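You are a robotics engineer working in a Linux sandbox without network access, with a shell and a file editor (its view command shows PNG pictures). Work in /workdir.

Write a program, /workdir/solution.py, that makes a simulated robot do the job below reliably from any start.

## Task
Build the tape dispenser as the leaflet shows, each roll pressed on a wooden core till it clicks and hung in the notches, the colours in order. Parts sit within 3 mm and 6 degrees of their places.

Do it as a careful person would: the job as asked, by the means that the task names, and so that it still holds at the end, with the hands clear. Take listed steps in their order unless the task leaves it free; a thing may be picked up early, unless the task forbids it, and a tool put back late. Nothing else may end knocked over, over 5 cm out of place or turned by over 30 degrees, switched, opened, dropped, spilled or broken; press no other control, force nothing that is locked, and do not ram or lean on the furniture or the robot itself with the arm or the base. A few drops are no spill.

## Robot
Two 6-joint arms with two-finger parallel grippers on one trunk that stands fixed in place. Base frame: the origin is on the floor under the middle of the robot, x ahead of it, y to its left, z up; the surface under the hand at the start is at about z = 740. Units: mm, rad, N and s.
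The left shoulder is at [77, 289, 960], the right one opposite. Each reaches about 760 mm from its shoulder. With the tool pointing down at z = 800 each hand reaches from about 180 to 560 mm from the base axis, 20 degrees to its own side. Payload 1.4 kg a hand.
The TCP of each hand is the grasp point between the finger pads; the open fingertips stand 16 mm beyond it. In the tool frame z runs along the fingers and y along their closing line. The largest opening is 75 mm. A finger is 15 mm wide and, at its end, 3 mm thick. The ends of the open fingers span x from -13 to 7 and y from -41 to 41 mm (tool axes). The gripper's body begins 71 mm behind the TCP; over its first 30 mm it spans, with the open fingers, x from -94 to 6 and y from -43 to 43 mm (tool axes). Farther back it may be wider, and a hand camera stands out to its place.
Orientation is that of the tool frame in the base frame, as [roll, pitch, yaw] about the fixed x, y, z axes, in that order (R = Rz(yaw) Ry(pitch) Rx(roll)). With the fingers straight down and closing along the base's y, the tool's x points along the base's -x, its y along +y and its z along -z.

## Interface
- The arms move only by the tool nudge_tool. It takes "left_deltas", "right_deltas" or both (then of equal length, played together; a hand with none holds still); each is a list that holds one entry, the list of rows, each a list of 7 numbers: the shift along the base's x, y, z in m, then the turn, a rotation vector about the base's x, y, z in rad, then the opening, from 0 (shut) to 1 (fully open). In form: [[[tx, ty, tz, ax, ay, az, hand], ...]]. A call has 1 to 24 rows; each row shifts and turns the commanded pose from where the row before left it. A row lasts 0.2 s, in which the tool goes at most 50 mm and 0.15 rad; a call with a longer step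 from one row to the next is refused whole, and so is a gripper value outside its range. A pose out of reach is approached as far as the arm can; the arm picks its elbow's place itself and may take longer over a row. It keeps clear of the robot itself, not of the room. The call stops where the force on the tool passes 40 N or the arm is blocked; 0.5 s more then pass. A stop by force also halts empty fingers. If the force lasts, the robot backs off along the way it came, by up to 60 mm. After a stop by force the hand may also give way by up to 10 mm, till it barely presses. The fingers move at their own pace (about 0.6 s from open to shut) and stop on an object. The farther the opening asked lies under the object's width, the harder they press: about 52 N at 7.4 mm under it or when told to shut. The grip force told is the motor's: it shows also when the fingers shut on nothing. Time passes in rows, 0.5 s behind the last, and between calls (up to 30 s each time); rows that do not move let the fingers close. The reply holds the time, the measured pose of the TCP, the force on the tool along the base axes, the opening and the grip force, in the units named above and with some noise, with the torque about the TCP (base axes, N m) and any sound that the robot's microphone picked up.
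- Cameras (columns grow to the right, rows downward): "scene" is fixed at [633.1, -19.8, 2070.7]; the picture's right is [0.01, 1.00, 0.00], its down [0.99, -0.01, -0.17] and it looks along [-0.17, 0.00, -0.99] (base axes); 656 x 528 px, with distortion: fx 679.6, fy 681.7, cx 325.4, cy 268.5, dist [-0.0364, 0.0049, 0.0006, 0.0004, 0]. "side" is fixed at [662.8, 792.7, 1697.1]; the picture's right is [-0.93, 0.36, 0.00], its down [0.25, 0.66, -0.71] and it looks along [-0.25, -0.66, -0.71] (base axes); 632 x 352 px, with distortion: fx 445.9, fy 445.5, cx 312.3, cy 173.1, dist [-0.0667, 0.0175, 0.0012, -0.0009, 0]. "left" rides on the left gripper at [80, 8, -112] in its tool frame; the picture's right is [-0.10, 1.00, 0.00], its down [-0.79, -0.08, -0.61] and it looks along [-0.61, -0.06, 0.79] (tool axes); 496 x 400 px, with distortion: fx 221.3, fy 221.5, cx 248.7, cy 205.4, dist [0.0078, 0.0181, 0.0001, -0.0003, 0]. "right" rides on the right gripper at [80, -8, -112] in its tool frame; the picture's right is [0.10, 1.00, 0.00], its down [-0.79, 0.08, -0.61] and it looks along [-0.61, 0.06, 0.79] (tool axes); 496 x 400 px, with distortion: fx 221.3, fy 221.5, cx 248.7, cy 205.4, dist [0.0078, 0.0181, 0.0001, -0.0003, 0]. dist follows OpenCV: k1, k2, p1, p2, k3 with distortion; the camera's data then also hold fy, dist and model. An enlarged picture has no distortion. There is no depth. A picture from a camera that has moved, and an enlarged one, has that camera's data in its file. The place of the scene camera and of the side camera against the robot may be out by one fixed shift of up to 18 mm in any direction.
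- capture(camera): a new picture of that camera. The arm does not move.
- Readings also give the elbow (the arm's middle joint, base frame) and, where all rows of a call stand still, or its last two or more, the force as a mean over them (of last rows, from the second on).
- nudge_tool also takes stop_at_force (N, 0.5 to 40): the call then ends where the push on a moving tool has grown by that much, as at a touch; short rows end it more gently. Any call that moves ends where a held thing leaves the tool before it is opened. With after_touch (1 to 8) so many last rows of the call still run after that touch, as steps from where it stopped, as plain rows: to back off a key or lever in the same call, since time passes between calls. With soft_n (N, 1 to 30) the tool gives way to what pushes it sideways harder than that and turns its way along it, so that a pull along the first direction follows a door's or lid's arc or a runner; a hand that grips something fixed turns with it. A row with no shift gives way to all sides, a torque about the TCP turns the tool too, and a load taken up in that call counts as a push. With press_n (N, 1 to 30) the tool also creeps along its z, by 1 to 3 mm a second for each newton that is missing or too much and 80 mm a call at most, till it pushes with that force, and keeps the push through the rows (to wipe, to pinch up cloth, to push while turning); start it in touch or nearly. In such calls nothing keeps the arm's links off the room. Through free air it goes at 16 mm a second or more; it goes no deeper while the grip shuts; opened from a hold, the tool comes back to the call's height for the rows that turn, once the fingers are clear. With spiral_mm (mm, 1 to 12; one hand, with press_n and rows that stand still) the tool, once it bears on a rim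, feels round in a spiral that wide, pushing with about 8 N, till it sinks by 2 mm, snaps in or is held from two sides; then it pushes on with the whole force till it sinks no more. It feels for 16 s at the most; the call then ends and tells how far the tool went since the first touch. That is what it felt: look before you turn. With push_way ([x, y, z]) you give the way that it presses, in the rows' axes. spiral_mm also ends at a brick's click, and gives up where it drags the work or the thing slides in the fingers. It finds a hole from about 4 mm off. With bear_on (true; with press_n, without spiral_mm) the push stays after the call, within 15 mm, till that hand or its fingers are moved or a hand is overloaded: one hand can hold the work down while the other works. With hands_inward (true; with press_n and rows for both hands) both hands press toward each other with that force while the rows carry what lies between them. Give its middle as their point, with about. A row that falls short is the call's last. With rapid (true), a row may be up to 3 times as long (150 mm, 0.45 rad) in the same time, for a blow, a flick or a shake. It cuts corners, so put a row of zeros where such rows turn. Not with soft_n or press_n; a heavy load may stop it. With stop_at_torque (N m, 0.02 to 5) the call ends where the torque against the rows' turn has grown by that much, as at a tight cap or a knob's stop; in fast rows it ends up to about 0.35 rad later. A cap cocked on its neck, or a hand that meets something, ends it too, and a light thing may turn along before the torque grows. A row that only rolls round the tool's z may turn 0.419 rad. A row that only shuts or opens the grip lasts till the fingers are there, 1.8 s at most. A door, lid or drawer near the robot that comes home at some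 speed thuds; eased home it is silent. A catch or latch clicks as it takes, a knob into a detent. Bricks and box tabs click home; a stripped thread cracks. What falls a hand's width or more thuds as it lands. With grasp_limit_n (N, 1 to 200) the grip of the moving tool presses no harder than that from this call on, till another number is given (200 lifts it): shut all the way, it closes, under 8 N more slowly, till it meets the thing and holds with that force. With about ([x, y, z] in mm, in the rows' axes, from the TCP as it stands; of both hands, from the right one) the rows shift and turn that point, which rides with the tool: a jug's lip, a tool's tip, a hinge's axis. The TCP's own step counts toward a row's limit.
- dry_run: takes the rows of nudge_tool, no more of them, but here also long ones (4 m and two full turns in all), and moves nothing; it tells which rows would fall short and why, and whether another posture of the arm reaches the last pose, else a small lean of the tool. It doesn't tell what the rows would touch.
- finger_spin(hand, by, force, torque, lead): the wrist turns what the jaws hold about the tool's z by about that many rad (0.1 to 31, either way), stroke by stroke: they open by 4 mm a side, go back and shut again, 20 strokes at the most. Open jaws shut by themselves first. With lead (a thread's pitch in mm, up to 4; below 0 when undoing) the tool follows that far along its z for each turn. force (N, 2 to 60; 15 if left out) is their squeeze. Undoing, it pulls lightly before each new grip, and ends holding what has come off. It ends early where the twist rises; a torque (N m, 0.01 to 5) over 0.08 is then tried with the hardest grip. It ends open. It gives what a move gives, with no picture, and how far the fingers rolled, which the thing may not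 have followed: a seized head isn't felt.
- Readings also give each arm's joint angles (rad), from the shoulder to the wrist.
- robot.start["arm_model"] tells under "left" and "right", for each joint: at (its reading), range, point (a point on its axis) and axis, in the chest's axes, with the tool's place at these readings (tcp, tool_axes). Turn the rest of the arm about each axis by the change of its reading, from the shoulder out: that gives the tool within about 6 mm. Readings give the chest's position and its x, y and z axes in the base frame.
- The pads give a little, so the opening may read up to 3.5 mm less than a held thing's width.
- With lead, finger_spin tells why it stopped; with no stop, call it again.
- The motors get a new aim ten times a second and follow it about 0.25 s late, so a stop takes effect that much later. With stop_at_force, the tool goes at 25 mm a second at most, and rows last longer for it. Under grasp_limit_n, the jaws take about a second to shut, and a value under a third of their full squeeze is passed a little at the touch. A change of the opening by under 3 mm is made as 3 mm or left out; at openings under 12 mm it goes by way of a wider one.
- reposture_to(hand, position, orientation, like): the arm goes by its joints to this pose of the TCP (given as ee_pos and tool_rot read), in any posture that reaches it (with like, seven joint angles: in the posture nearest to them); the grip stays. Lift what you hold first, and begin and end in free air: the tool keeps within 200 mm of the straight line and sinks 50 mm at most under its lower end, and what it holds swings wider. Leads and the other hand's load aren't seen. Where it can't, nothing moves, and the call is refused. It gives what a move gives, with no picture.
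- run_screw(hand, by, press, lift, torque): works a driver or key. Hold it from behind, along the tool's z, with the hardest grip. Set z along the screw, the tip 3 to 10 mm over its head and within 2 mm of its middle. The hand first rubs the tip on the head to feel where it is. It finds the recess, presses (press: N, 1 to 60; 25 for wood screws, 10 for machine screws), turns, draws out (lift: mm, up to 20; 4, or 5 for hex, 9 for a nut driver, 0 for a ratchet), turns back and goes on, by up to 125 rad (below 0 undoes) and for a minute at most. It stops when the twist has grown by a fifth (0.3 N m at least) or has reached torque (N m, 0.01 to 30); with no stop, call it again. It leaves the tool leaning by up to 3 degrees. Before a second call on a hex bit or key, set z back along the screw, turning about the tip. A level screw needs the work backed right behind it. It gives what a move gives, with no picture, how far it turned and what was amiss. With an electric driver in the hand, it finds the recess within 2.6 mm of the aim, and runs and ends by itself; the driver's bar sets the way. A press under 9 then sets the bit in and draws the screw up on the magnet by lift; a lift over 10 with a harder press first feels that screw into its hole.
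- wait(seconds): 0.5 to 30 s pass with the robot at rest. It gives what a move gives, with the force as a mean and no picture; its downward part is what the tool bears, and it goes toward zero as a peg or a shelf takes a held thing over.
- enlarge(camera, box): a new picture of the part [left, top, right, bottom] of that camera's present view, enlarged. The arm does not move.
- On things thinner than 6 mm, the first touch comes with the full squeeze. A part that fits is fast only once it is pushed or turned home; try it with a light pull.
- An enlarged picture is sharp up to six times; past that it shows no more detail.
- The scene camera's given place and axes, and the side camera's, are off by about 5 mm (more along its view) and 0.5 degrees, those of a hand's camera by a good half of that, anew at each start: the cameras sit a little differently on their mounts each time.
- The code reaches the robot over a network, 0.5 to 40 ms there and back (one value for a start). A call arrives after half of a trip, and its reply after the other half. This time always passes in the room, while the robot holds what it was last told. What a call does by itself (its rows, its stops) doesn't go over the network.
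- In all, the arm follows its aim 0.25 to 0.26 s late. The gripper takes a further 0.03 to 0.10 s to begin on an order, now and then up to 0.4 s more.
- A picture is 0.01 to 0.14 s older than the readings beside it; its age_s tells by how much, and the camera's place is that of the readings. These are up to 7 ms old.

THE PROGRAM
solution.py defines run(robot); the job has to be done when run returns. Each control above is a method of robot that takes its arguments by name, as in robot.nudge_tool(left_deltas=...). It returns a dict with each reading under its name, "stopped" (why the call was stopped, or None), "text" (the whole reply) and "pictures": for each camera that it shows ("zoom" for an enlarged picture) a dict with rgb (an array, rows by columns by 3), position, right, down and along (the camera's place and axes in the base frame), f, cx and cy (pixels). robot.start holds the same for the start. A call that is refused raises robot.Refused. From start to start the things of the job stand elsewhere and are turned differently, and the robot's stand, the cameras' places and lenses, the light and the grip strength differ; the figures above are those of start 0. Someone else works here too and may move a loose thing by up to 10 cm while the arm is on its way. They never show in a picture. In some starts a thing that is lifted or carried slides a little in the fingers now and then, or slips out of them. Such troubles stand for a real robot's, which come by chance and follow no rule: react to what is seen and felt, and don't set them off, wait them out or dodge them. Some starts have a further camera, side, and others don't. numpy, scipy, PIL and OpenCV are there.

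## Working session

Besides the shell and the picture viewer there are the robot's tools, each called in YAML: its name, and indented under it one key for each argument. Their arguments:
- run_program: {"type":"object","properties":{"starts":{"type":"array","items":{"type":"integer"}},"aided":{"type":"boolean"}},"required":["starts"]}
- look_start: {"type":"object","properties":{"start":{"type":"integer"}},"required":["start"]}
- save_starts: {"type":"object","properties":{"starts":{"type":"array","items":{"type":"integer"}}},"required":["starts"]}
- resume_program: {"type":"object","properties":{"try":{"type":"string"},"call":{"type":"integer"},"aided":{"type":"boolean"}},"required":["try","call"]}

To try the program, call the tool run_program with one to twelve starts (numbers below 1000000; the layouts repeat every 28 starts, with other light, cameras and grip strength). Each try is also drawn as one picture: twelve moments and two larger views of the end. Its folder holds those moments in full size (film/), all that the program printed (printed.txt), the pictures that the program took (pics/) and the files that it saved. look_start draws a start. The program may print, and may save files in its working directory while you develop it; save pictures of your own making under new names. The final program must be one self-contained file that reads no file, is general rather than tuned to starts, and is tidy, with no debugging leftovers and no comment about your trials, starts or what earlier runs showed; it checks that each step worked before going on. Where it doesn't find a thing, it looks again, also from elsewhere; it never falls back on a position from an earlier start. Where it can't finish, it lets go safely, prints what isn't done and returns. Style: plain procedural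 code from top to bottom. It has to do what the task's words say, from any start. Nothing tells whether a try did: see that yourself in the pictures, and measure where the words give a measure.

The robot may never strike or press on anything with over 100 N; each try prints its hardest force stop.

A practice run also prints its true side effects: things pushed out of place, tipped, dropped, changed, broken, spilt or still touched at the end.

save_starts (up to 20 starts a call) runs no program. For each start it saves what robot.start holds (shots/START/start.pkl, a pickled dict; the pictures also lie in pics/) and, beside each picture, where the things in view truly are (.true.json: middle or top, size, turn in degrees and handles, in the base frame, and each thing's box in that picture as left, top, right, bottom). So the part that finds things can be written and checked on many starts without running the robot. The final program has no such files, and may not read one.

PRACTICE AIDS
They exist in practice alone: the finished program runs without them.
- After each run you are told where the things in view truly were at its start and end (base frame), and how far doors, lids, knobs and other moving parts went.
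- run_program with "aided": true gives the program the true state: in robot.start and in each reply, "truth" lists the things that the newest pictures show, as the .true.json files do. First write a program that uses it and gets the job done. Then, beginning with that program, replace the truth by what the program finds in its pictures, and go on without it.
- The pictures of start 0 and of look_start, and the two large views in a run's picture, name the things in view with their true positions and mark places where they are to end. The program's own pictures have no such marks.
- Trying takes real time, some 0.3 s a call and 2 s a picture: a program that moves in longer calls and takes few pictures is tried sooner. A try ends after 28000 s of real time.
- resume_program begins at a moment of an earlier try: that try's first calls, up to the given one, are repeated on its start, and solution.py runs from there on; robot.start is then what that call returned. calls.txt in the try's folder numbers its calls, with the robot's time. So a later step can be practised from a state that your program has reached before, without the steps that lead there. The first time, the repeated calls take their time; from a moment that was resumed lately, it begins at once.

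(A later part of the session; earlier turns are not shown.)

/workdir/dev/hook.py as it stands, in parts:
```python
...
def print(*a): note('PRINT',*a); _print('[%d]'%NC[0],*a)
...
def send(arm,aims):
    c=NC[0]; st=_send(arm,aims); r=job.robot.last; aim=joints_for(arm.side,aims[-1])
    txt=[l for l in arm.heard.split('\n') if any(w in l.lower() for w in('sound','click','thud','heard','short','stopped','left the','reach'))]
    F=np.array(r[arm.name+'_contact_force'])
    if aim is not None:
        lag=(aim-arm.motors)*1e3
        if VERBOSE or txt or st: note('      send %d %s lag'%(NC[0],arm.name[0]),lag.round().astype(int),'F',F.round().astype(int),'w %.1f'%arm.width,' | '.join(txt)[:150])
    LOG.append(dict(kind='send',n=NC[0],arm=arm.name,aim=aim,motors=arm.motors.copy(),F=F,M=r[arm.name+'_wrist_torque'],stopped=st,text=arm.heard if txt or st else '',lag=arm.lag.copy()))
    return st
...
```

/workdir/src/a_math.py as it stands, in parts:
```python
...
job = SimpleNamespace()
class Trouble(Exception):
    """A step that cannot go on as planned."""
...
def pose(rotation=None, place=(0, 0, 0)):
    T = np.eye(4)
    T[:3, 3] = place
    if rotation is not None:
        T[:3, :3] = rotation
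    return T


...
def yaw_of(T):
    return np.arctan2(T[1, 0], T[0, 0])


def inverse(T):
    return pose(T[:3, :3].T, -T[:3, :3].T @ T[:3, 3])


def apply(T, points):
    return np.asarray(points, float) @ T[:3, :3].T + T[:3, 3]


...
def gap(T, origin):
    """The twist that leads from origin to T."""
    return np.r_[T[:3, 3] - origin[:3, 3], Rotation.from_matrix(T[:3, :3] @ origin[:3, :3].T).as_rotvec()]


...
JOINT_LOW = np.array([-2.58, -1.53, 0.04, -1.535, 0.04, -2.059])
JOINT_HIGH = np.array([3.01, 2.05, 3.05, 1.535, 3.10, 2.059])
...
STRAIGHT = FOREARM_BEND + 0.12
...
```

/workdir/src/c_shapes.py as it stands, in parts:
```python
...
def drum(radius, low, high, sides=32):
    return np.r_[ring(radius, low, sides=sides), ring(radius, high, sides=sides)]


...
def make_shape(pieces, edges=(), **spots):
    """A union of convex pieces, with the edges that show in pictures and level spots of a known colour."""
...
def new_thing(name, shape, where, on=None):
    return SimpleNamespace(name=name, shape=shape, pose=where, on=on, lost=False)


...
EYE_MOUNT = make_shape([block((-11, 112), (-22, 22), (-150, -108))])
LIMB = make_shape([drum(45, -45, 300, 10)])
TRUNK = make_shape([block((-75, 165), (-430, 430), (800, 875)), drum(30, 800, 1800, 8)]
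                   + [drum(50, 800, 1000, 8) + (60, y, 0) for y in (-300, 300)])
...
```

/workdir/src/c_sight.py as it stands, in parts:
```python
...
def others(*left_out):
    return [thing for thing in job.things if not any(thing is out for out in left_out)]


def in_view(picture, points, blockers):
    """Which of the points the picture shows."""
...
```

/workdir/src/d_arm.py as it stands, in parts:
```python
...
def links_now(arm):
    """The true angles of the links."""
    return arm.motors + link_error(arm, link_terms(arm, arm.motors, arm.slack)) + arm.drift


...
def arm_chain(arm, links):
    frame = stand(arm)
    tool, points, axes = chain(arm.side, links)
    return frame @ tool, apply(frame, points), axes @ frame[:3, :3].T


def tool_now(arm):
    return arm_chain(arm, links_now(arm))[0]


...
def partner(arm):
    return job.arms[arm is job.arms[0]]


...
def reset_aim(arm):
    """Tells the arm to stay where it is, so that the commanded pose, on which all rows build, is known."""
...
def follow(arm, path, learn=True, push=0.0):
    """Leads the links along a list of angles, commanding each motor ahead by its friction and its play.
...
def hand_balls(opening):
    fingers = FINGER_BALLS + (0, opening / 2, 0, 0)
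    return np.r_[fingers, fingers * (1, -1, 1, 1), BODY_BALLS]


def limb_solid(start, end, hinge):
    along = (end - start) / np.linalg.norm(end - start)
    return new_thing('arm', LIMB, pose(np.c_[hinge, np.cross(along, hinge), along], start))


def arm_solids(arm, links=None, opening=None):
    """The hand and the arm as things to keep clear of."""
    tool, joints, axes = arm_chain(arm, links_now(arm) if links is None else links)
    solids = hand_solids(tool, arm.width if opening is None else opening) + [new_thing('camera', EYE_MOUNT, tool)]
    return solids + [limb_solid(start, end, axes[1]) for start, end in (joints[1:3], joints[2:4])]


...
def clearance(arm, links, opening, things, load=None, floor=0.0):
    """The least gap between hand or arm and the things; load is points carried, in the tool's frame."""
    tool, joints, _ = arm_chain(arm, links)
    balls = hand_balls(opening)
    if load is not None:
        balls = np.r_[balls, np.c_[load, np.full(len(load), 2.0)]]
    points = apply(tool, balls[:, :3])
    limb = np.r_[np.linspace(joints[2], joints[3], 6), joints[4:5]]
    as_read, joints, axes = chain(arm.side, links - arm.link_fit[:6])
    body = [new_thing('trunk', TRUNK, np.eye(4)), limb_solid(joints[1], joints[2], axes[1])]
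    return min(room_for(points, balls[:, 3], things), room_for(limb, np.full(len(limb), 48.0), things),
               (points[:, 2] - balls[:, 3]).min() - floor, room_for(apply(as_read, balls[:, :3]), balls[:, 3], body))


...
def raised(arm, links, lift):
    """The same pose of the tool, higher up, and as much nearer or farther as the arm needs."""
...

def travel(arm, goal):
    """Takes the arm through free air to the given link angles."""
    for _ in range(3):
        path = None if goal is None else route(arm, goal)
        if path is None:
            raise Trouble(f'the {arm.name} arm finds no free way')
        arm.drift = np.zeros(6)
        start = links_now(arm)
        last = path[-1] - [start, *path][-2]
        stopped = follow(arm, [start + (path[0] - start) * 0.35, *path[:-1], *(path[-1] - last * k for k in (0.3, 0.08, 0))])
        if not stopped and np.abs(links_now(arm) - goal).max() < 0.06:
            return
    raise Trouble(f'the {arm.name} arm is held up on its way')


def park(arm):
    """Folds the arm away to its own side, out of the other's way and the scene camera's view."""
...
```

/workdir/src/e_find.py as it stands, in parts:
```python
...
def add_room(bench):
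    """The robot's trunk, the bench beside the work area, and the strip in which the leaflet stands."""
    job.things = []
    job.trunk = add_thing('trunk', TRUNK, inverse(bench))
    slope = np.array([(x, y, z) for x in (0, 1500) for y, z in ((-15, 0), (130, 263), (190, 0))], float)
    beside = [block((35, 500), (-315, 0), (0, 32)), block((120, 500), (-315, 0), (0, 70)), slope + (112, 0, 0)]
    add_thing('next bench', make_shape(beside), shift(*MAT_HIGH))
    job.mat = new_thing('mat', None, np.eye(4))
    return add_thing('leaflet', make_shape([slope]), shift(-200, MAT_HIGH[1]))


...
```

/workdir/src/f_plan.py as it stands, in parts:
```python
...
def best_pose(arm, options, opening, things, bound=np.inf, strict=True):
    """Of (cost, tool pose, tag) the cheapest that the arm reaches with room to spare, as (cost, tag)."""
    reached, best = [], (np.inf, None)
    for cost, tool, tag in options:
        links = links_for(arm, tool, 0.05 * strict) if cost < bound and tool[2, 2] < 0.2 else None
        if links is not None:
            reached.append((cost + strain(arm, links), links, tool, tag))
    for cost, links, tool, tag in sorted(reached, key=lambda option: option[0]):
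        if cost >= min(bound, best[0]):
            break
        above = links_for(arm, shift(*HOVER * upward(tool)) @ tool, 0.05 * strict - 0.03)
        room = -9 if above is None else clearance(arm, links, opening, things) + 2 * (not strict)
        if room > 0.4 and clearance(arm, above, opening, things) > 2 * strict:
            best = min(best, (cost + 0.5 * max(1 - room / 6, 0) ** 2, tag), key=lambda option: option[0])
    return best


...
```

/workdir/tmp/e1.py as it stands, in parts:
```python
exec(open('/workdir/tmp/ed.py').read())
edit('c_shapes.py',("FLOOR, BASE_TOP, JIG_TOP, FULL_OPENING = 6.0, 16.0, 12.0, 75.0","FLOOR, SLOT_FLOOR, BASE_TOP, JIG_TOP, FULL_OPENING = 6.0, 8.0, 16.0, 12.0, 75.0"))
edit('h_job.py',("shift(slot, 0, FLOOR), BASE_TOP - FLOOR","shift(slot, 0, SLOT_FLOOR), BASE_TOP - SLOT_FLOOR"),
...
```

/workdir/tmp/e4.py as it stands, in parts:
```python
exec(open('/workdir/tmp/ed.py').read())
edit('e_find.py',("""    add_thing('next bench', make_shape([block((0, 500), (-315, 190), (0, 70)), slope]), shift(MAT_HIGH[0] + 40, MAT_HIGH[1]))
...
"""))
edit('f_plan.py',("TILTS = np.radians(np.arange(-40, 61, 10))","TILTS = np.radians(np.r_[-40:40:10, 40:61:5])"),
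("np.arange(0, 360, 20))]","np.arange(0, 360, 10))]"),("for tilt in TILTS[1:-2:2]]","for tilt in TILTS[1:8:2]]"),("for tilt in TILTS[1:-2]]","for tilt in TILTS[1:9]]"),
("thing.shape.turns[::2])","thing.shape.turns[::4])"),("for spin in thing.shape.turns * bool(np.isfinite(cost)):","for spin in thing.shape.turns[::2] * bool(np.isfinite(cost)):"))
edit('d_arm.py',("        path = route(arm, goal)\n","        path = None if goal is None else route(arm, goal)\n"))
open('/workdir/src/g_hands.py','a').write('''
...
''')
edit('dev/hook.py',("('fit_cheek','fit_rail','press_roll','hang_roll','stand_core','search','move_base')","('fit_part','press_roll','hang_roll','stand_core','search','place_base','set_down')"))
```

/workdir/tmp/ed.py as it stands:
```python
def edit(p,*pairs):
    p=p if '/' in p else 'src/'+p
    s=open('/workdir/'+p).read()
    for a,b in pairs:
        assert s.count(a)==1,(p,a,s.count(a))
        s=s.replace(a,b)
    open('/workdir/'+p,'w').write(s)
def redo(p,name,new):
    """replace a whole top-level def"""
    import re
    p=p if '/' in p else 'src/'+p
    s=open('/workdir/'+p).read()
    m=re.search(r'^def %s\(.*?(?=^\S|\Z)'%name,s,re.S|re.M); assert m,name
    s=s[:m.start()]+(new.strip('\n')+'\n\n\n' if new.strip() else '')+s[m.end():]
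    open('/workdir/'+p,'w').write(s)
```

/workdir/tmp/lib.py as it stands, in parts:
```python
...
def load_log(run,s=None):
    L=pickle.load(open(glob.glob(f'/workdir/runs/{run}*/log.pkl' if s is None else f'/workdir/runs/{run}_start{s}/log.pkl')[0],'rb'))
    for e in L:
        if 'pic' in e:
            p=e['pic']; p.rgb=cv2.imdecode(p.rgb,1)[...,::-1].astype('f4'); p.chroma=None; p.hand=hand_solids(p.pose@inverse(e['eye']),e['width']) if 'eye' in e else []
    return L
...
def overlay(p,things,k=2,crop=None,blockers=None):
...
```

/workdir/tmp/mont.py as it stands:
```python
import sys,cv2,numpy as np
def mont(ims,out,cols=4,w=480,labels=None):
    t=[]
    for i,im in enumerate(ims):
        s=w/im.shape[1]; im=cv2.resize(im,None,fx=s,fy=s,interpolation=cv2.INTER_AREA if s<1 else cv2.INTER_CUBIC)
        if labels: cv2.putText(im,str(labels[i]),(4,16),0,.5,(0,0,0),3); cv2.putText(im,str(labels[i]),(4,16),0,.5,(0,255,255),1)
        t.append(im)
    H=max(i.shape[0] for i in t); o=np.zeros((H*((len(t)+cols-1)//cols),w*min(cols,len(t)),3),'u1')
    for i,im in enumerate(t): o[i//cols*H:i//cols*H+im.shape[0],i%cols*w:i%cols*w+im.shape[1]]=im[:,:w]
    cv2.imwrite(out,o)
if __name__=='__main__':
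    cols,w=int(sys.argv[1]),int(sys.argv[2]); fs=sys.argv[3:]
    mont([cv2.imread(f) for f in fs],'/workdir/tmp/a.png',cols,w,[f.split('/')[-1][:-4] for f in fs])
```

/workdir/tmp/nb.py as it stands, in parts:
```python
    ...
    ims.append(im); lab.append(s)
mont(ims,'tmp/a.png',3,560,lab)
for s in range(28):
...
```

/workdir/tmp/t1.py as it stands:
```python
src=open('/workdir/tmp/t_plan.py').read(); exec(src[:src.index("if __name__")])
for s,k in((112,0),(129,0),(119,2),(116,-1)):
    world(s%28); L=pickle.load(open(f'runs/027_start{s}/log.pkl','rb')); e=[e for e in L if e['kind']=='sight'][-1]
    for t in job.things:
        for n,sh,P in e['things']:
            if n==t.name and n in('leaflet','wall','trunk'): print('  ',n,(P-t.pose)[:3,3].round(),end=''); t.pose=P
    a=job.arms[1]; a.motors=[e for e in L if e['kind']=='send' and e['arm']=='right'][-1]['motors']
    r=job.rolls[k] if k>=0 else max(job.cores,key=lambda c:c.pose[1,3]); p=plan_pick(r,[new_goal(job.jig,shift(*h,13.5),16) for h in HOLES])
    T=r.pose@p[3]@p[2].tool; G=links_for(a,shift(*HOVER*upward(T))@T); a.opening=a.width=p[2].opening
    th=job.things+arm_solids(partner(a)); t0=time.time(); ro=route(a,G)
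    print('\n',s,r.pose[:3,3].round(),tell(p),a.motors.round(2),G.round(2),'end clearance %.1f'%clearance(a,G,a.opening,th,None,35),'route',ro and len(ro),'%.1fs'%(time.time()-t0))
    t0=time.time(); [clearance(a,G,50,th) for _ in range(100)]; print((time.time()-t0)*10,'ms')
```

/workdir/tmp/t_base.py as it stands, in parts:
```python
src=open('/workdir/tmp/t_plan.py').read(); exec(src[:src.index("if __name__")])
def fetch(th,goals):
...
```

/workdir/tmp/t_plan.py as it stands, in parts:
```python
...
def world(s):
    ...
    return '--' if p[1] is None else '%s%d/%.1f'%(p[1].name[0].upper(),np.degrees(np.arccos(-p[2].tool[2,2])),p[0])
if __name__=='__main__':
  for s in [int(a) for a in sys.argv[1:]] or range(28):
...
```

```bash
cd /workdir && python - <<'EOF'
exec(open('/workdir/tmp/ed.py').read())
redo('d_arm.py','sweep','''
def strides(first, last):
    """How many rows an arm takes between two sets of angles."""
    return np.max(np.abs(last - first) * (18, 18, 16, 12, 11, 9))


def sweep(first, last):
    count = int(strides(first, last)) + 1
    return [first + (last - first) * k / count for k in range(1, count + 1)]
''')
redo('d_arm.py','route','''
def detour(start, goal, free):
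    """Stops on a way between two sets of angles, found by growing random trees from both ends; or None."""
    rng, trees = np.random.default_rng(0), ([[start]], [[goal]])
    for side in (0, 1) * 1500:
        way = trees[side][rng.integers(len(trees[side]))]
        way = way + [np.clip(way[-1] + rng.normal(0, rng.uniform(0.05, 0.4), 6), JOINT_LOW + 0.15, JOINT_HIGH - 0.15)]
        if way[-1][2] > STRAIGHT + 0.1 and free(*way[-2:]):
            trees[side].append(way)
            rest = min(trees[1 - side], key=lambda other: strides(other[-1], way[-1]))
            if free(way[-1], rest[-1]):
                stops = rest + way[::-1] if side else way + rest[::-1]
                for index in range(len(stops) - 2, 0, -1):
                    if free(stops[index - 1], stops[index + 1]):
                        del stops[index]
                return stops
    return None


def route(arm, goal):
    """Stops, as link angles, on a way to goal above all loose things; or None."""
    start, things = links_now(arm), others(arm.held) + arm_solids(partner(arm))
    load = apply(arm.in_hand, arm.held.shape.skin) if arm.held else None
    opening = max(arm.width, arm.opening)
    ends = [(end, clearance(arm, end, opening, things, load, 35) - 2) for end in (start, goal)]

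    def free(first, last, widening=3.0):
        return all(clearance(arm, links, opening, things, load, 35)
                   > min(14, *(room + widening * strides(links, end) for end, room in ends)) for links in sweep(first, last))

    high = np.array([0, -0.1, 1.65, 1.45, np.pi / 2, 0])
    vias = [[]] + [[raised(arm, start, a), raised(arm, goal, b)]
                   for a, b in ((30, 30), (60, 0), (0, 60), (70, 70), (130, 50), (50, 130), (140, 140))]
    vias += [[raised(arm, start, lift), high + start * (1, 0, 0, 0, 0, 0), high + goal * (1, 0, 0, 0, 0, 0),
              raised(arm, goal, lift)] for lift in (40, 100)]
    for via in vias:
        if all(map(free, [start, *via], [*via, goal])):
            return [start, *via, goal]
    return detour(start, goal, free) or detour(start, goal, lambda first, last: free(first, last, 0.7))
''')
redo('d_arm.py','travel','''
def travel(arm, goal):
    """Takes the arm through free air to the given link angles, slowing down at each stop on the way."""
    for _ in range(3):
        stops, path = None if goal is None else route(arm, goal), []
        if stops is None:
            raise Trouble(f'the {arm.name} arm finds no free way')
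        arm.drift = np.zeros(6)
        for first, last in zip(stops, stops[1:]):
            leg = sweep(first, last)
            step = (last - first) / len(leg)
            path += [first + 0.35 * step, *leg[:-1], last - 0.3 * step, last - 0.08 * step]
        if not follow(arm, path + [goal]) and np.abs(links_now(arm) - goal).max() < 0.06:
            return
    raise Trouble(f'the {arm.name} arm is held up on its way')
''')
edit('f_plan.py',("""        if room > 0.4 and clearance(arm, above, opening, things) > 2 * strict:
            best = min(best, (cost + 0.5 * max(1 - room / 6, 0) ** 2, tag), key=lambda option: option[0])
""","""        room_above = clearance(arm, above, opening, things) if room > 0.4 else -9
        if room_above > 2 * strict:
            cost += 0.5 * max(1 - room / 6, 0) ** 2 + max(1 - room_above / 20, 0) ** 2
            best = min(best, (cost, tag), key=lambda option: option[0])
"""))
EOF
python tmp/t1.py; ls -d runs/006*; grep -B3 -A3 "held up" runs/027_start125/debug.txt | cut -c1-200; grep -h "stopped" runs/027*/debug.txt | cut -c1-220
```

```text
   trunk [ 1. -3.  0.]   leaflet [3. 6. 0.]   wall [ 0. 11.  0.]
 112 [583. 364.   0.] R29/0.9 [ 0.39  0.18  2.31  0.71  1.55 -0.09] [-0.74  0.52  2.11  0.59  1.05  1.42] end clearance 7.0 route 4 0.9s
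2.024662494659424 ms
   trunk [2. 0. 0.]   leaflet [5. 5. 0.]   wall [0. 6. 0.]
 129 [598. 330.   0.] R0/0.2 [ 0.48  0.32  2.    0.3   1.46 -0.24] [-0.56  0.62  1.71  0.81  1.57  1.27] end clearance 18.0 route 4 0.3s
2.1894121170043945 ms
   trunk [-2.  1.  0.]   leaflet [28.  5.  0.]   wall [0. 5. 0.]
 119 [669. 358.   0.] R19/0.3 [ 0.58  0.68  1.55  0.9   1.55 -0.  ] [-0.26  0.28  2.22  0.33  1.74  0.5 ] end clearance 18.0 route 4 0.2s
2.2228050231933594 ms
   trunk [-7.  5.  0.]   leaflet [18.  7.  0.]   wall [0. 7. 0.]
 116 [597. 393.   0.] R29/0.2 [-0.98 -0.32  1.61  1.44  1.58  0.02] [-0.28  0.43  2.02  0.22  1.82  0.45] end clearance 13.7 route 3 1.1s
1.9987154006958008 ms
runs/006_start17
      hold [-0.1 -0.0 -0.2 | 0.0 -0.2 -0.0] ERR [-0.56  0.1  -0.65] tilt 13/12.5
   -> w 16.0 in-hand [-0.1 -0.0 -0.2 | 0.0 -0.2 -0.0]
  line_up left  (call 526, t 912, real 989)
PRINT mishap: the left arm is held up on its way
hang_roll blue roll 43.5  (call 530, t 924, real 997)
  line_up left  (call 530, t 924, real 997)
      send 533 l lag [  -8 -141  278 -154    1  -16] F [-3  0  0] w 16.0 left hand out of reach, approached as far as the arm can: row 1 (row 1: the arm can't take that pose from this posture; short b
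      send 561 r lag [  80  209  128 -296  -14   66] F [1 0 0] w 50.7 stopped in row 17 (right hand): the arm was blocked; the commanded pose is now the measured one
      send 563 r lag [  51  179  126 -271  -12   47] F [0 0 0] w 50.7 stopped in row 5 (right hand): the arm was blocked; the commanded pose is now the measured one
      send 571 r lag [-10  52  14 -48  -2   3] F [ 1 -1 -1] w 50.7 stopped in row 5 (right hand): the arm was blocked; the commanded pose is now the measured one
```

```bash
cd /workdir && grep -l "stopped" runs/027*/debug.txt; cat > tmp/t1.py <<'EOF'
exec(open('/workdir/tmp/lib.py').read())
for s,a,b in((125,524,536),(116,552,573)):
  L=pickle.load(open(f'runs/027_start{s}/log.pkl','rb'))
  for e in L:
    if e['kind']=='send' and a<=e['n']<=b: print(s,e['n'],e['arm'][0],None if e['aim'] is None else e['aim'].round(2),e['motors'].round(2),e['F'].round(),e['stopped'],[l for l in e['text'].split('\n') if 'reach' in l][:1] if e['n']==533 else '')
EOF
python tmp/t1.py; grep -n "send 56[13]" -B4 -A6 runs/027_start116/debug.txt | cut -c1-150
```

```text
runs/027_start116/debug.txt
125 524 r [0.05 0.32 1.83 1.04 1.37 1.56] [0.06 0.34 1.84 1.04 1.37 1.56] [-0.  1. -3.] False 
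125 525 r [-1.01 -0.33  1.58  1.46  1.57 -0.01] [-1.   -0.32  1.6   1.45  1.57  0.  ] [ 1.  0. -4.] False 
125 528 l [0.56 1.12 0.57 1.23 1.81 0.82] [0.57 1.16 0.47 1.28 1.81 0.83] [-7.  4. -1.] False 
125 529 l [0.58 1.09 0.58 1.21 1.79 0.83] [0.58 1.18 0.43 1.3  1.8  0.83] [-3.  4. -3.] False 
125 530 l [0.56 1.08 0.58 1.21 1.8  0.83] [0.57 1.19 0.41 1.32 1.8  0.84] [ 6. -5.  0.] False 
125 531 l [0.56 1.11 0.57 1.23 1.8  0.83] [0.57 1.2  0.37 1.34 1.8  0.84] [-4.  3.  0.] False 
125 533 l [0.56 1.08 0.58 1.21 1.8  0.82] [0.57 1.22 0.31 1.37 1.8  0.84] [-3.  0. -0.] True ["left hand out of reach, approached as far as the arm can: row 1 (row 1: the arm can't take that pose from this posture; short by 9.0 mm and 0.017 rad)"]
125 534 l [0.56 1.08 0.58 1.21 1.8  0.82] [0.57 1.1  0.57 1.22 1.8  0.83] [ 6. -4.  1.] False 
125 536 l [0.57 1.07 0.65 1.16 1.8  0.84] [0.57 1.07 0.67 1.16 1.8  0.83] [ 2. -1. -1.] False 
116 553 l [ 0.65  0.94  1.15  0.52  1.48 -0.19] [ 0.65  0.94  1.13  0.53  1.48 -0.19] [0. 0. 2.] False 
116 554 l [ 0.65  0.93  1.13  0.53  1.48 -0.19] [ 0.65  0.93  1.13  0.53  1.48 -0.19] [-2.  2. -1.] False 
116 555 l [ 0.65  0.86  1.01  0.71  1.48 -0.19] [ 0.65  0.89  1.02  0.69  1.48 -0.19] [-4.  2. -3.] False 
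116 558 l [-1.01 -0.33  1.6   1.46  1.57  0.  ] [-1.   -0.34  1.62  1.44  1.58  0.01] [2. 1. 3.] False 
116 559 r [-0.99 -0.3   1.6   1.45  1.58  0.02] [-0.98 -0.3   1.59  1.45  1.58  0.02] [-1.  0.  0.] False 
116 561 r [-0.34  0.58  1.76  0.75  1.53  0.41] [-0.42  0.37  1.63  1.05  1.55  0.35] [ 1. -0.  0.] stopped in row 17 (right hand): the arm was blocked; the commanded pose is now the measured one 
116 563 r [-0.34  0.58  1.76  0.75  1.53  0.41] [-0.39  0.4   1.63  1.02  1.54  0.37] [-0. -0. -0.] stopped in row 5 (right hand): the arm was blocked; the commanded pose is now the measured one 
116 564 r [-0.34  0.58  1.76  0.75  1.53  0.41] [-0.34  0.56  1.76  0.76  1.54  0.41] [-0. -0.  3.] False 
116 566 r [-0.35  0.61  1.79  0.68  1.55  0.39] [-0.35  0.59  1.78  0.7   1.55  0.4 ] [-1.  1.  3.] False 
116 568 r [-0.33  0.63  1.79  0.66  1.54  0.39] [-0.34  0.62  1.79  0.68  1.54  0.39] [-2. -1.  2.] False 
116 569 r [-0.35  0.59  1.79  0.66  1.54  0.39] [-0.34  0.61  1.79  0.68  1.54  0.39] [-2.  1. -2.] False 
116 571 r [-0.35  0.68  1.82  0.58  1.54  0.39] [-0.34  0.63  1.81  0.63  1.54  0.39] [ 1. -1. -1.] stopped in row 5 (right hand): the arm was blocked; the commanded pose is now the measured one 
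116 572 r [-0.35  0.68  1.82  0.58  1.54  0.39] [-0.34  0.66  1.81  0.6   1.54  0.39] [-1. -0.  2.] False 
116 573 r [-0.35  0.69  1.82  0.58  1.54  0.39] [-0.34  0.67  1.82  0.58  1.54  0.39] [ 1. -0.  2.] False 
785-      fit red roll 0.69/95 [-0.1 -1.1 -0.0 | -0.0 0.0 0.0] +- [0.6 0.4 0.1] ERR [ 1.46  0.28 -0.57] tilt 90/89.9
786-press_roll yellow roll yellow  (call 556, t 929, real 1086)
787-stand_core yellow roll  (call 556, t 929, real 1086)
788-  pick right core  (call 556, t 929, real 1090)
789:      send 561 r lag [  80  209  128 -296  -14   66] F [1 0 0] w 50.7 stopped in row 17 (right hand): the arm was blocked; the commanded pose is n
790:      send 563 r lag [  51  179  126 -271  -12   47] F [0 0 0] w 50.7 stopped in row 5 (right hand): the arm was blocked; the commanded pose is no
791-    sight 565 right n=321 jump [0.1 -1.7 -0.6 | -0.3 -0.1 0.1] tcp [597.5 325.7  76.6] w 50.7
792-      fit core 0.73/128 [0.1 -4.2 -0.0 | 0.0 -0.0 -0.0] +- [0.3 0.2 0.1] ERR [ 2.95 -0.71 -0.05] tilt 0/0.0
793-    sight 567 right n=223 jump [0.0 0.6 0.1 | 0.1 0.0 -0.1] tcp [599.4 327.8  59.7] w 50.7
794-      fit core 0.73/124 [-0.3 1.2 -0.0 | 0.0 -0.0 0.0] +- [0.3 0.2 0.1] ERR [ 1.75 -0.99 -0.05] tilt 0/0.0
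795-      send 571 r lag [-10  52  14 -48  -2   3] F [ 1 -1 -1] w 50.7 stopped in row 5 (right hand): the arm was blocked; the commanded pose is now t
796-      glide 26 q3 1.81 miss [-0.6 1.1 14.5 | 0.5 0.1 0.1]
```

```bash
cd /workdir && cat > tmp/t1.py <<'EOF'
src=open('/workdir/tmp/t_plan.py').read(); exec(src[:src.index("if __name__")])
s=116; world(s%28); L=pickle.load(open(f'runs/027_start{s}/log.pkl','rb')); e=[e for e in L if e['kind']=='sight'][-1]
print('true leaflet',[t.pose[:3,3] for t in job.things if t.name=='leaflet'])
for t in job.things:
    for n,sh,P in e['things']:
        if n==t.name and n in('leaflet','wall','trunk'): t.pose=P; print(n,P[:3,3].round(),np.degrees(yaw_of(P)).round(1))
a=job.arms[1]; off=np.radians([0.4,0.3,0.2,3.3,2.4,3.9]); a.link_fit[:6]=off
for e in L:
    if e['kind']=='send' and 561<=e['n']<=575:
        q=e['motors']+off; T,J,_=arm_chain(a,q)
        print(e['n'],'tcp',T[:3,3].round(),'z',T[:3,2].round(2),'x',T[:3,0].round(2),'wrist',J[4].round(),J[3].round(),'elbow',J[2].round(),[(t.name,round(clearance(a,q,50,[t]),1)) for t in job.things if t.name in('leaflet','wall','next bench')],e['text'][:0])
print([e['text'] for e in L if e['kind']=='send' and e['n']==571][0][:900])
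EOF
python tmp/t1.py; ls runs/027_start116 runs/027_start116/film; grep -n "^56[0-4]\|^57[01]" runs/027_start116/calls.txt | cut -c1-150
```

```text
true leaflet [array([300., 258.,   0.])]
trunk [ 598. -229. -740.] 135.4
leaflet [318. 265.   0.] -0.1
wall [  0. 265.   0.] 0.0
561 tcp [641. 322. 174.] z [ 0.01  0.03 -1.  ] x [-0.04 -1.   -0.03] wrist [641. 361. 341.] [642. 359. 415.] elbow [732. 129. 466.] [('next bench', np.float64(71.2)), ('leaflet', np.float64(61.8)), ('wall', np.float64(26.2))] 
563 tcp [629. 321. 163.] z [ 0.01  0.02 -1.  ] x [-0.03 -1.   -0.03] wrist [630. 361. 331.] [630. 360. 405.] elbow [726. 134. 463.] [('next bench', np.float64(83.5)), ('leaflet', np.float64(50.7)), ('wall', np.float64(26.0))] 
564 tcp [608. 318.  78.] z [ 0.01  0.   -1.  ] x [-0.02 -1.   -0.  ] wrist [607. 361. 244.] [607. 361. 318.] elbow [704. 165. 443.] [('next bench', np.float64(50.6)), ('leaflet', np.float64(28.0)), ('wall', np.float64(27.1))] 
566 tcp [612. 320.  61.] z [ 0.02  0.01 -1.  ] x [-0.02 -1.   -0.01] wrist [610. 363. 228.] [610. 363. 302.] elbow [702. 171. 438.] [('next bench', np.float64(44.6)), ('leaflet', np.float64(32.1)), ('wall', np.float64(25.2))] 
568 tcp [610. 317.  50.] z [ 0.02 -0.01 -1.  ] x [-0.   -1.    0.01] wrist [607. 362. 216.] [607. 362. 290.] elbow [698. 176. 434.] [('next bench', np.float64(33.9)), ('leaflet', np.float64(29.9)), ('wall', np.float64(27.4))] 
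569 tcp [611. 319.  53.] z [ 0.02  0.   -1.  ] x [-0.01 -1.   -0.  ] wrist [609. 363. 220.] [609. 363. 294.] elbow [700. 175. 435.] [('next bench', np.float64(36.7)), ('leaflet', np.float64(31.1)), ('wall', np.float64(25.7))] 
571 tcp [610. 321.  41.] z [ 0.01  0.02 -1.  ] x [-0.01 -1.   -0.02] wrist [608. 362. 208.] [609. 362. 282.] elbow [697. 179. 432.] [('next bench', np.float64(25.1)), ('leaflet', np.float64(25.1)), ('wall', np.float64(25.1))] 
572 tcp [611. 321.  29.] z [ 0.01  0.01 -1.  ] x [-0.01 -1.   -0.01] wrist [610. 363. 196.] [610. 363. 270.] elbow [695. 185. 427.] [('next bench', np.float64(12.7)), ('leaflet', np.float64(12.7)), ('wall', np.float64(12.7))] 
573 tcp [611. 320.  24.] z [ 0.01  0.01 -1.  ] x [-0.01 -1.   -0.01] wrist [610. 363. 191.] [610. 362. 265.] elbow [694. 187. 426.] [('next bench', np.float64(8.0)), ('leaflet', np.float64(8.0)), ('wall', np.float64(8.0))] 
574 tcp [611. 321.  28.] z [ 0.01  0.02 -1.  ] x [-0.01 -1.   -0.02] wrist [611. 363. 195.] [611. 362. 269.] elbow [696. 185. 428.] [('next bench', np.float64(12.1)), ('leaflet', np.float64(12.1)), ('wall', np.float64(12.1))] 
575 tcp [612. 317.  26.] z [ 0.02  0.   -1.  ] x [-0.01 -1.   -0.  ] wrist [610. 361. 192.] [609. 361. 266.] elbow [694. 186. 426.] [('next bench', np.float64(9.2)), ('leaflet', np.float64(9.2)), ('wall', np.float64(9.2))] 
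time_s: 957.4
left_ee_pos: [171.1, 475.1, 1098.9]
left_tool_rot: [3.136, 0.417, -2.133]
left_contact_force: [-0.8, 0.4, 0.3]
left_wrist_torque: [0.01, 0.02, 0.01]
left_grip_width: 28.1
left_finger_force: 0.2
left_joint angles: [-1.0, -0.337, 0.0, 1.618, 1.443, 1.58, 0.007]
left_elbow: [23.8, 243.1, 1208.9]
right_ee_pos: [404.4, -399.8, 782.8]
right_tool_rot: [3.088, 0.059, 2.41]
right_contact_force: [1.3, -0.3, 0.2]
right_wrist_torque: [0.02, 0.0, 0.01]
right_grip_width: 50.7
right_finger_force: 0.1
right_joint angles: [-0.34, 0.634, 0.0, 1.805, 0.628, 1.545, 0.389]
right_elbow: [226.1, -359.1, 1172.8]
right joints allow a turn about the tool's z of: [1.571, -2.443]
the right forearm leant on something, up to 12 N
chest position: [-0.1, -0.0, 959.9]
chest axes: [[1.0, 0.0, 0.0], [0.0, 1.0, 0.0], [0.0, 0.0, 1.0]]
stops so far: 3
stopped in row 5 (right hand): the arm was blocked; the comm
runs/027_start116:
calls.txt
debug.txt
film
film.png
log.pkl
pics
printed.txt
solution.py

runs/027_start116/film:
00_0s.png
01_42s.png
02_67s.png
03_106s.png
04_193s.png
05_319s.png
06_394s.png
07_549s.png
08_750s.png
09_978s.png
10_1091s.png
11_1257s.png
560:560 946.2 s nudge_tool
561:561 946.9 s reposture_to
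562:562 948.3 s nudge_tool
563:563 949.1 s reposture_to
564:564 951.5 s nudge_tool
570:570 957.4 s nudge_tool
571:571 958.1 s reposture_to
```

View /workdir/runs/027_start116/film.png

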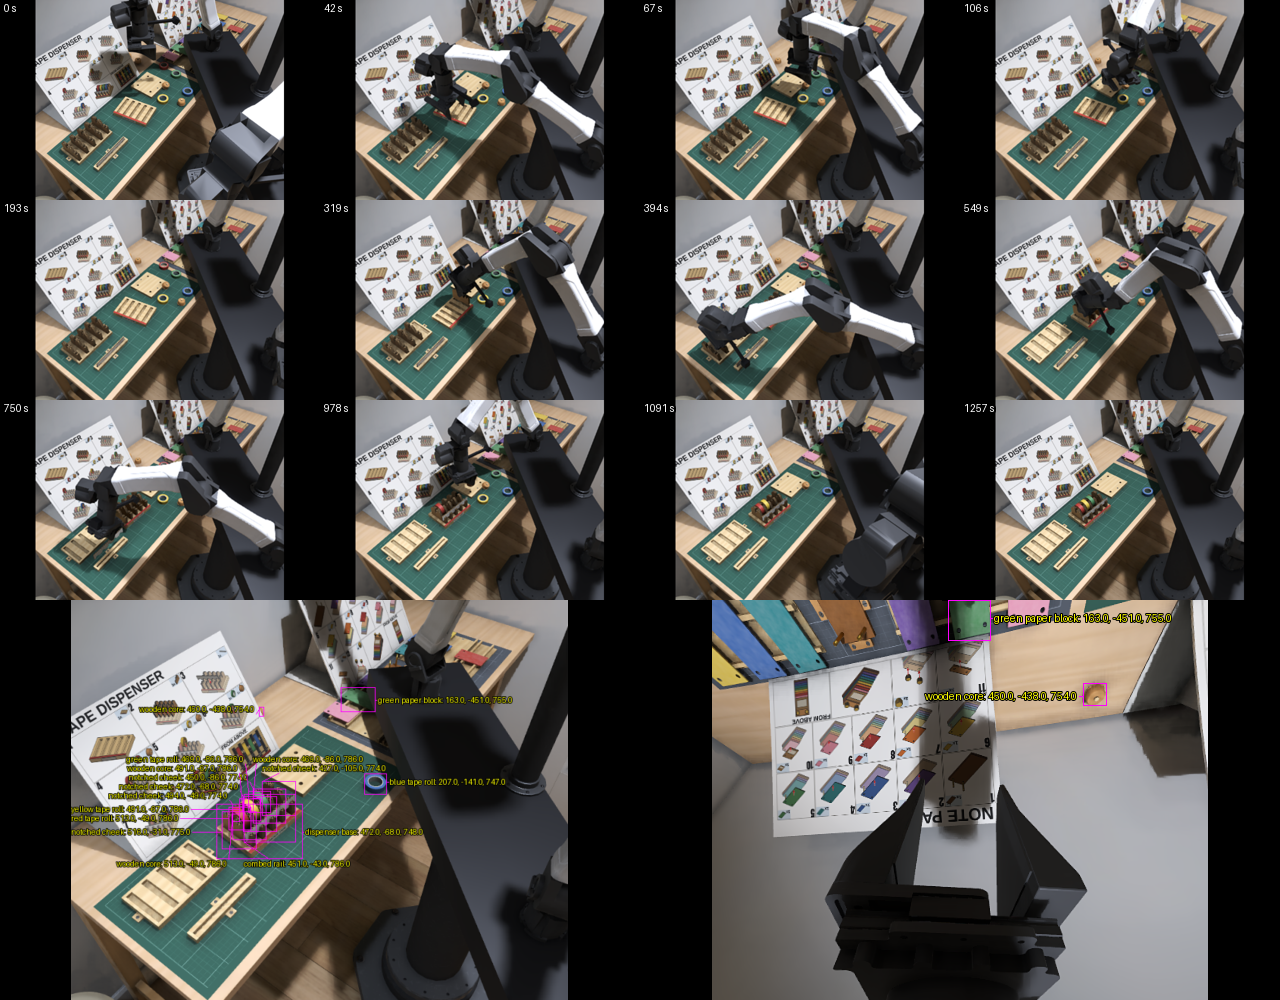

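```bash
cd /workdir && python - <<'EOF'
exec(open('/workdir/tmp/ed.py').read())
edit('c_shapes.py',("LIMB = make_shape([drum(45, -45, 300, 10)])\n","LIMB, WRIST = make_shape([drum(45, -45, 300, 10)]), make_shape([drum(36, -36, 102, 10)])\n"))
edit('d_arm.py',("""def limb_solid(start, end, hinge):
    along = (end - start) / np.linalg.norm(end - start)
    return new_thing('arm', LIMB, pose(np.c_[hinge, np.cross(along, hinge), along], start))
""","""def limb_solid(start, end, hinge, shape=LIMB):
    along = (end - start) / np.linalg.norm(end - start)
    return new_thing('arm', shape, pose(np.c_[hinge, np.cross(along, hinge), along], start))
"""),("""    return solids + [limb_solid(start, end, axes[1]) for start, end in (joints[1:3], joints[2:4])]
""","""    solids.append(limb_solid(joints[4], joints[4] + arm.side * axes[4], axes[1], WRIST))
    return solids + [limb_solid(start, end, axes[1]) for start, end in (joints[1:3], joints[2:4])]
"""),("""    tool, joints, _ = arm_chain(arm, links)
    balls = hand_balls(opening)
""","""    tool, joints, axes = arm_chain(arm, links)
    balls = hand_balls(opening)
"""),("joints[4:5]]\n","joints[4] + np.outer((0, 62), arm.side * axes[4])]\n"),
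("""        if not follow(arm, path + [goal]) and np.abs(links_now(arm) - goal).max() < 0.06:
            return
""","""        if not follow(arm, path + [goal]):
            x = gap(tool_now(arm), arm_chain(arm, goal)[0])
            if np.linalg.norm(x[:3]) < 15 and np.linalg.norm(x[3:]) < 0.07:
                return
            reset_aim(arm)
"""))
edit('dev/hook.py',("""    txt=[l for l in arm.heard.split('\\n') if any(w in l.lower() for w in('sound','click','thud','heard','short','stopped','left the','reach'))]""",
"""    txt=[l for l in arm.heard.split('\\n') if l.strip() and not l.startswith(('time_s','left_','right_','chest ','stops so far','left joints allow','right joints allow'))]"""))
EOF
cat > tmp/t1.py <<'EOF'
src=open('/workdir/tmp/t_plan.py').read(); exec(src[:src.index("if __name__")])
s=116; world(s%28); L=pickle.load(open(f'runs/027_start{s}/log.pkl','rb')); e=[e for e in L if e['kind']=='sight'][-1]
for t in job.things:
    for n,sh,P in e['things']:
        if n==t.name and n in('leaflet','wall'): t.pose=P
a=job.arms[1]; off=np.radians([0.4,0.3,0.2,3.3,2.4,3.9]); a.link_fit[:6]=off
for e in L:
    if e['kind']=='send' and e['n'] in(561,563,571):
        q=e['motors']+off; print(e['n'],[(t.name,round(clearance(a,q,50,[t]),1)) for t in job.things if t.name in('wall',)])
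print([e['text'] for e in L if e['kind']=='send' and e['n']==571][0][900:])
print([e['text'] for e in L if e['kind']=='send' and 'snap' in e['text']][0][560:])
EOF
python tmp/t1.py; (python tmp/t_plan.py 0 1 3 4 7 11 > tmp/o1.txt &  python tmp/t_plan.py 12 13 14 16 17 9 > tmp/o2.txt; wait); cat tmp/o1.txt tmp/o2.txt | sed 's/ [LR-].*rail/ /'
```

```text
561 [('wall', np.float64(-11.8))]
563 [('wall', np.float64(-11.7))]
571 [('wall', np.float64(-11.6))]
anded pose is now the measured one
46.6
right_finger_force: 58.7
right_joint angles: [0.487, 0.791, 0.0, 1.642, 0.827, 1.571, -0.349]
right_elbow: [243.0, -203.0, 1145.9]
right joints allow a turn about the tool's z of: [2.443, -1.745]
chest position: [-0.2, 0.1, 959.9]
chest axes: [[1.0, 0.0, 0.0002], [0.0, 1.0, -0.0001], [-0.0002, 0.0001, 1.0]]
heard: snap
 0  L10/0.4 cores R0/0.0 R0/0.0 R10/0.0 L19/0.1 rolls R40/1.4 R10/0.2 R19/0.3 R19/0.4 hang 0.4/0.2 0.4/0.2 8s
 1  R29/0.9 cores R29/0.2 R0/0.0 rolls R0/0.2 R0/0.2 R0/0.2 R0/0.2 hang 0.8/0.2 0.9/0.2 8s
 3  R29/0.9 cores R40/0.3 R0/0.0 R0/0.0 R0/0.0 rolls R0/0.2 R0/0.2 R10/0.2 R19/0.2 hang 0.9/0.2 0.8/0.2 8s
 4  L19/0.5 cores R40/0.3 R19/0.1 R0/0.0 R19/0.1 rolls R0/0.2 R0/0.2 R10/0.2 R19/0.3 hang 0.2/0.2 0.2/0.2 12s
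 7  L0/1.8 cores R29/0.2 R29/0.2 R0/0.0 R0/0.0 rolls R0/0.2 R0/0.2 R10/0.4 R10/0.2 hang 0.2/0.5 0.2/0.4 10s
11  L19/0.6 cores L10/0.1 R19/0.1 L10/0.1 R29/0.2 rolls R0/0.2 L10/0.2 R10/0.2 R0/0.2 hang 0.2/0.2 0.3/0.2 10s
12   -- cores R10/0.0 R45/0.3 R10/0.0 rolls -- R10/0.2 R10/0.2 R10/0.2 hang 0.5/0.2 0.7/0.2 8s
13   L10/0.4 cores R45/0.7 R29/0.2 R0/0.0 rolls R0/0.2 R19/0.3 R0/0.2 R0/0.2 hang 0.2/0.3 0.2/0.3 8s
14  -- cores R0/0.0 R0/0.0 R40/0.3 R0/0.1 rolls R0/0.2 R10/0.3 R19/0.2 R0/0.2 hang 0.2/0.2 0.2/0.2 11s
16   L10/0.4 cores L19/0.1 L19/0.1 R19/0.1 L19/0.1 rolls R0/0.2 R0/0.2 R0/0.2 R0/0.2 hang 0.3/0.4 0.2/0.2 8s
17  -- cores R10/0.0 R0/0.0 rolls R29/0.4 R10/0.2 R19/0.5 R10/0.3 hang 0.2/0.2 0.2/0.2 8s
 9  L19/0.6 cores R10/0.1 R0/0.0 R0/0.0 rolls R10/0.3 R0/0.2 L10/0.2 R0/0.2 hang 0.2/0.7 0.2/0.8 10s
```

```bash
cd /workdir && cat > tmp/t1.py <<'EOF'
src=open('/workdir/tmp/t_plan.py').read(); exec(src[:src.index("if __name__")])
s=123; world(s%28); print([c.pose[:3,3].round() for c in job.cores],[a.shoulder[:3,3].round() for a in job.arms]); L=load_log('027',s); S=[e for e in L if e['kind']=='sight']
print([(n,P[:3,3].round()) for n,sh,P in S[-1]['things'] if n=='core'])
far=max(job.cores,key=lambda c:c.pose[1,3]); ims=[]
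for e in [e for e in L if e['kind']=='scene'][1:]+S:
    p=e['pic']
    if p.pose is None: continue
    P=apply(far.pose,[far.shape.middle])
    if in_view(p,P,[t for t in job.things if t.name in('leaflet','next bench')]).all():
        print(p.n,getattr(p,'support',0),p.pose[:3,3].round(),end='; '); ims.append(overlay(p,[far],4,far))
print([ (e['pic'].n,e['pic'].pose[:3,3].round().tolist()) for e in S[16:]])
if ims: cv2.imwrite('tmp/a.png',np.hstack([cv2.resize(i,(220,220)) for i in ims[:7]]))
EOF
python tmp/t1.py
```

```text
[array([529., 116.,   4.]), array([357., 221.,   0.]), array([124.,   2.,   0.]), array([592., 368.,   0.])] [array([ 450., -354.,  220.]), array([875.,  70., 220.])]
[('core', array([356., 221.,  -0.])), ('core', array([125.,   2.,  -0.])), ('core', array([529., 116.,   3.]))]
16 0 [655.  75. 291.]; 19 1121 [456. 139. 270.]; 22 911 [507.   9. 259.]; 28 1032 [399. -54. 288.]; 33 1183 [546. -36. 240.]; 51 0 [728.  48. 257.]; 57 0 [544. -82. 269.]; 59 995 [580. 100. 281.]; 76 198 [683. 217. 217.]; 79 453 [741. 223. 286.]; 94 232 [643. 219. 232.]; 103 0 [729. 167. 245.]; 116 0 [728. 245. 230.]; 125 1391 [523. -26. 209.]; 146 0 [706. 313. 275.]; [(55, [650.0, 156.0, 249.0]), (57, [544.0, -82.0, 269.0]), (59, [580.0, 100.0, 281.0]), (61, [495.0, 192.0, 226.0]), (63, [447.0, 204.0, 228.0]), (70, [70.0, -95.0, 189.0]), (76, [683.0, 217.0, 217.0]), (79, [741.0, 223.0, 286.0]), (85, [179.0, 16.0, 215.0]), (88, [170.0, -92.0, 229.0]), (94, [643.0, 219.0, 232.0]), (97, [717.0, 95.0, 275.0]), (100, [701.0, 77.0, 256.0]), (103, [729.0, 167.0, 245.0]), (108, [107.0, -120.0, 164.0]), (113, [734.0, 198.0, 202.0]), (116, [728.0, 245.0, 230.0]), (122, [604.0, -79.0, 264.0]), (125, [523.0, -26.0, 209.0]), (128, [115.0, -103.0, 203.0]), (134, [639.0, 68.0, 230.0]), (140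, [214.0, 29.0, 171.0]), (146, [706.0, 313.0, 275.0]), (152, [128.0, -20.0, 186.0])]
```

View /workdir/tmp/a.png

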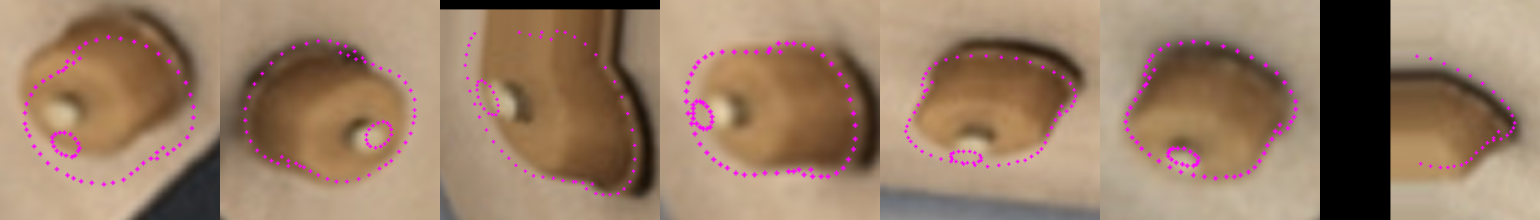

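```bash
cd /workdir && cat > tmp/t1.py <<'EOF'
exec(open('/workdir/tmp/lib.py').read())
H=pickle.load(open('tmp/held.pkl','rb')); n=0
for (s,g,name),rows in H.items():
    loc=np.array([apply(eye@inverse(P),c) for n_,c,P,eye in rows]); d=np.abs(loc-np.median(loc,axis=0)).max(0); n+=1
    if d.max()>2.2: print(s,name,rows[0][0],len(rows),d.round(1),[r[0] for r,l in zip(rows,loc) if np.abs(l-np.median(loc,axis=0)).max()>2.2])
print(n)
EOF
python tmp/t1.py; ls runs/006_start17; cat runs/006_start17/printed.txt | head -20; cat runs/006_start17/calls.txt | wc -l;  python - <<'EOF'
import pickle
s=pickle.load(open('/workdir/shots/17/start.pkl','rb')); print(s.keys()); print(s['text'][-400:])
EOF
```

```text
114 blue roll 524 4 [0.4 3.  0.5] [527]
116 core 578 4 [0.7 3.1 0.2] [578]
128 red roll 320 7 [1.5 0.9 2.8] [346]
128 core 391 17 [1.6 2.6 2.7] [412, 420, 449, 451]
128 yellow roll 465 6 [2.  0.8 2.6] [485]
128 green roll 559 8 [0.7 5.6 5.2] [589]
109
calls.txt
film
film.png
log.pkl
pics
printed.txt
solution.py
{'position': array([319.1, -99.4, 945. ]), 'right': array([0.63, 0.77, 0.01]), 'down': array([ 0.61, -0.5 ,  0.62]), 'along': array([ 0.48, -0.38, -0.79]), 'f': 222.2, 'cx': 248.3, 'cy': 202.1, 'age_s': 0.025, 'rgb': (394, 496, 3)}
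{'position': array([319.1, -99.4, 944.9]), 'right': array([0.63, 0.77, 0.01]), 'down': array([ 0.61, -0.5 ,  0.62]), 'along': array([ 0.48, -0.38, -0.79]), 'f': 438.8, 'cx': 249.1, 'cy': 286.1, 'age_s': 0.022, 'rgb': (394, 496, 3)}
no ik [470.   0. 900.]
no ik [450.  50. 900.]
no ik [450. -50. 830.]
40
dict_keys(['stopped', 'text', 'time_s', 'left_ee_pos', 'left_tool_rot', 'left_contact_force', 'left_wrist_torque', 'left_grip_width', 'left_finger_force', 'left_joint angles', 'left_elbow', 'right_ee_pos', 'right_tool_rot', 'right_contact_force', 'right_wrist_torque', 'right_grip_width', 'right_finger_force', 'right_joint angles', 'right_elbow', 'chest position', 'chest axes', 'pictures', 'arm_model'])
ht_ee_pos: [324.7, -224.2, 958.4]
right_tool_rot: [3.131, 0.005, -3.14]
right_contact_force: [-0.2, -0.9, -0.4]
right_wrist_torque: [0.0, -0.01, 0.02]
right_grip_width: 74.9
right_finger_force: 0.0
right_joint angles: [0.236, 0.171, 0.0, 1.726, 1.239, 1.562, 0.236]
right_elbow: [122.9, -285.0, 1220.0]
chest position: [0.1, 0.0, 959.9]
chest axes: [[1.0, 0.0, 0.0], [0.0, 1.0, 0.0], [0.0, 0.0, 1.0]]
```

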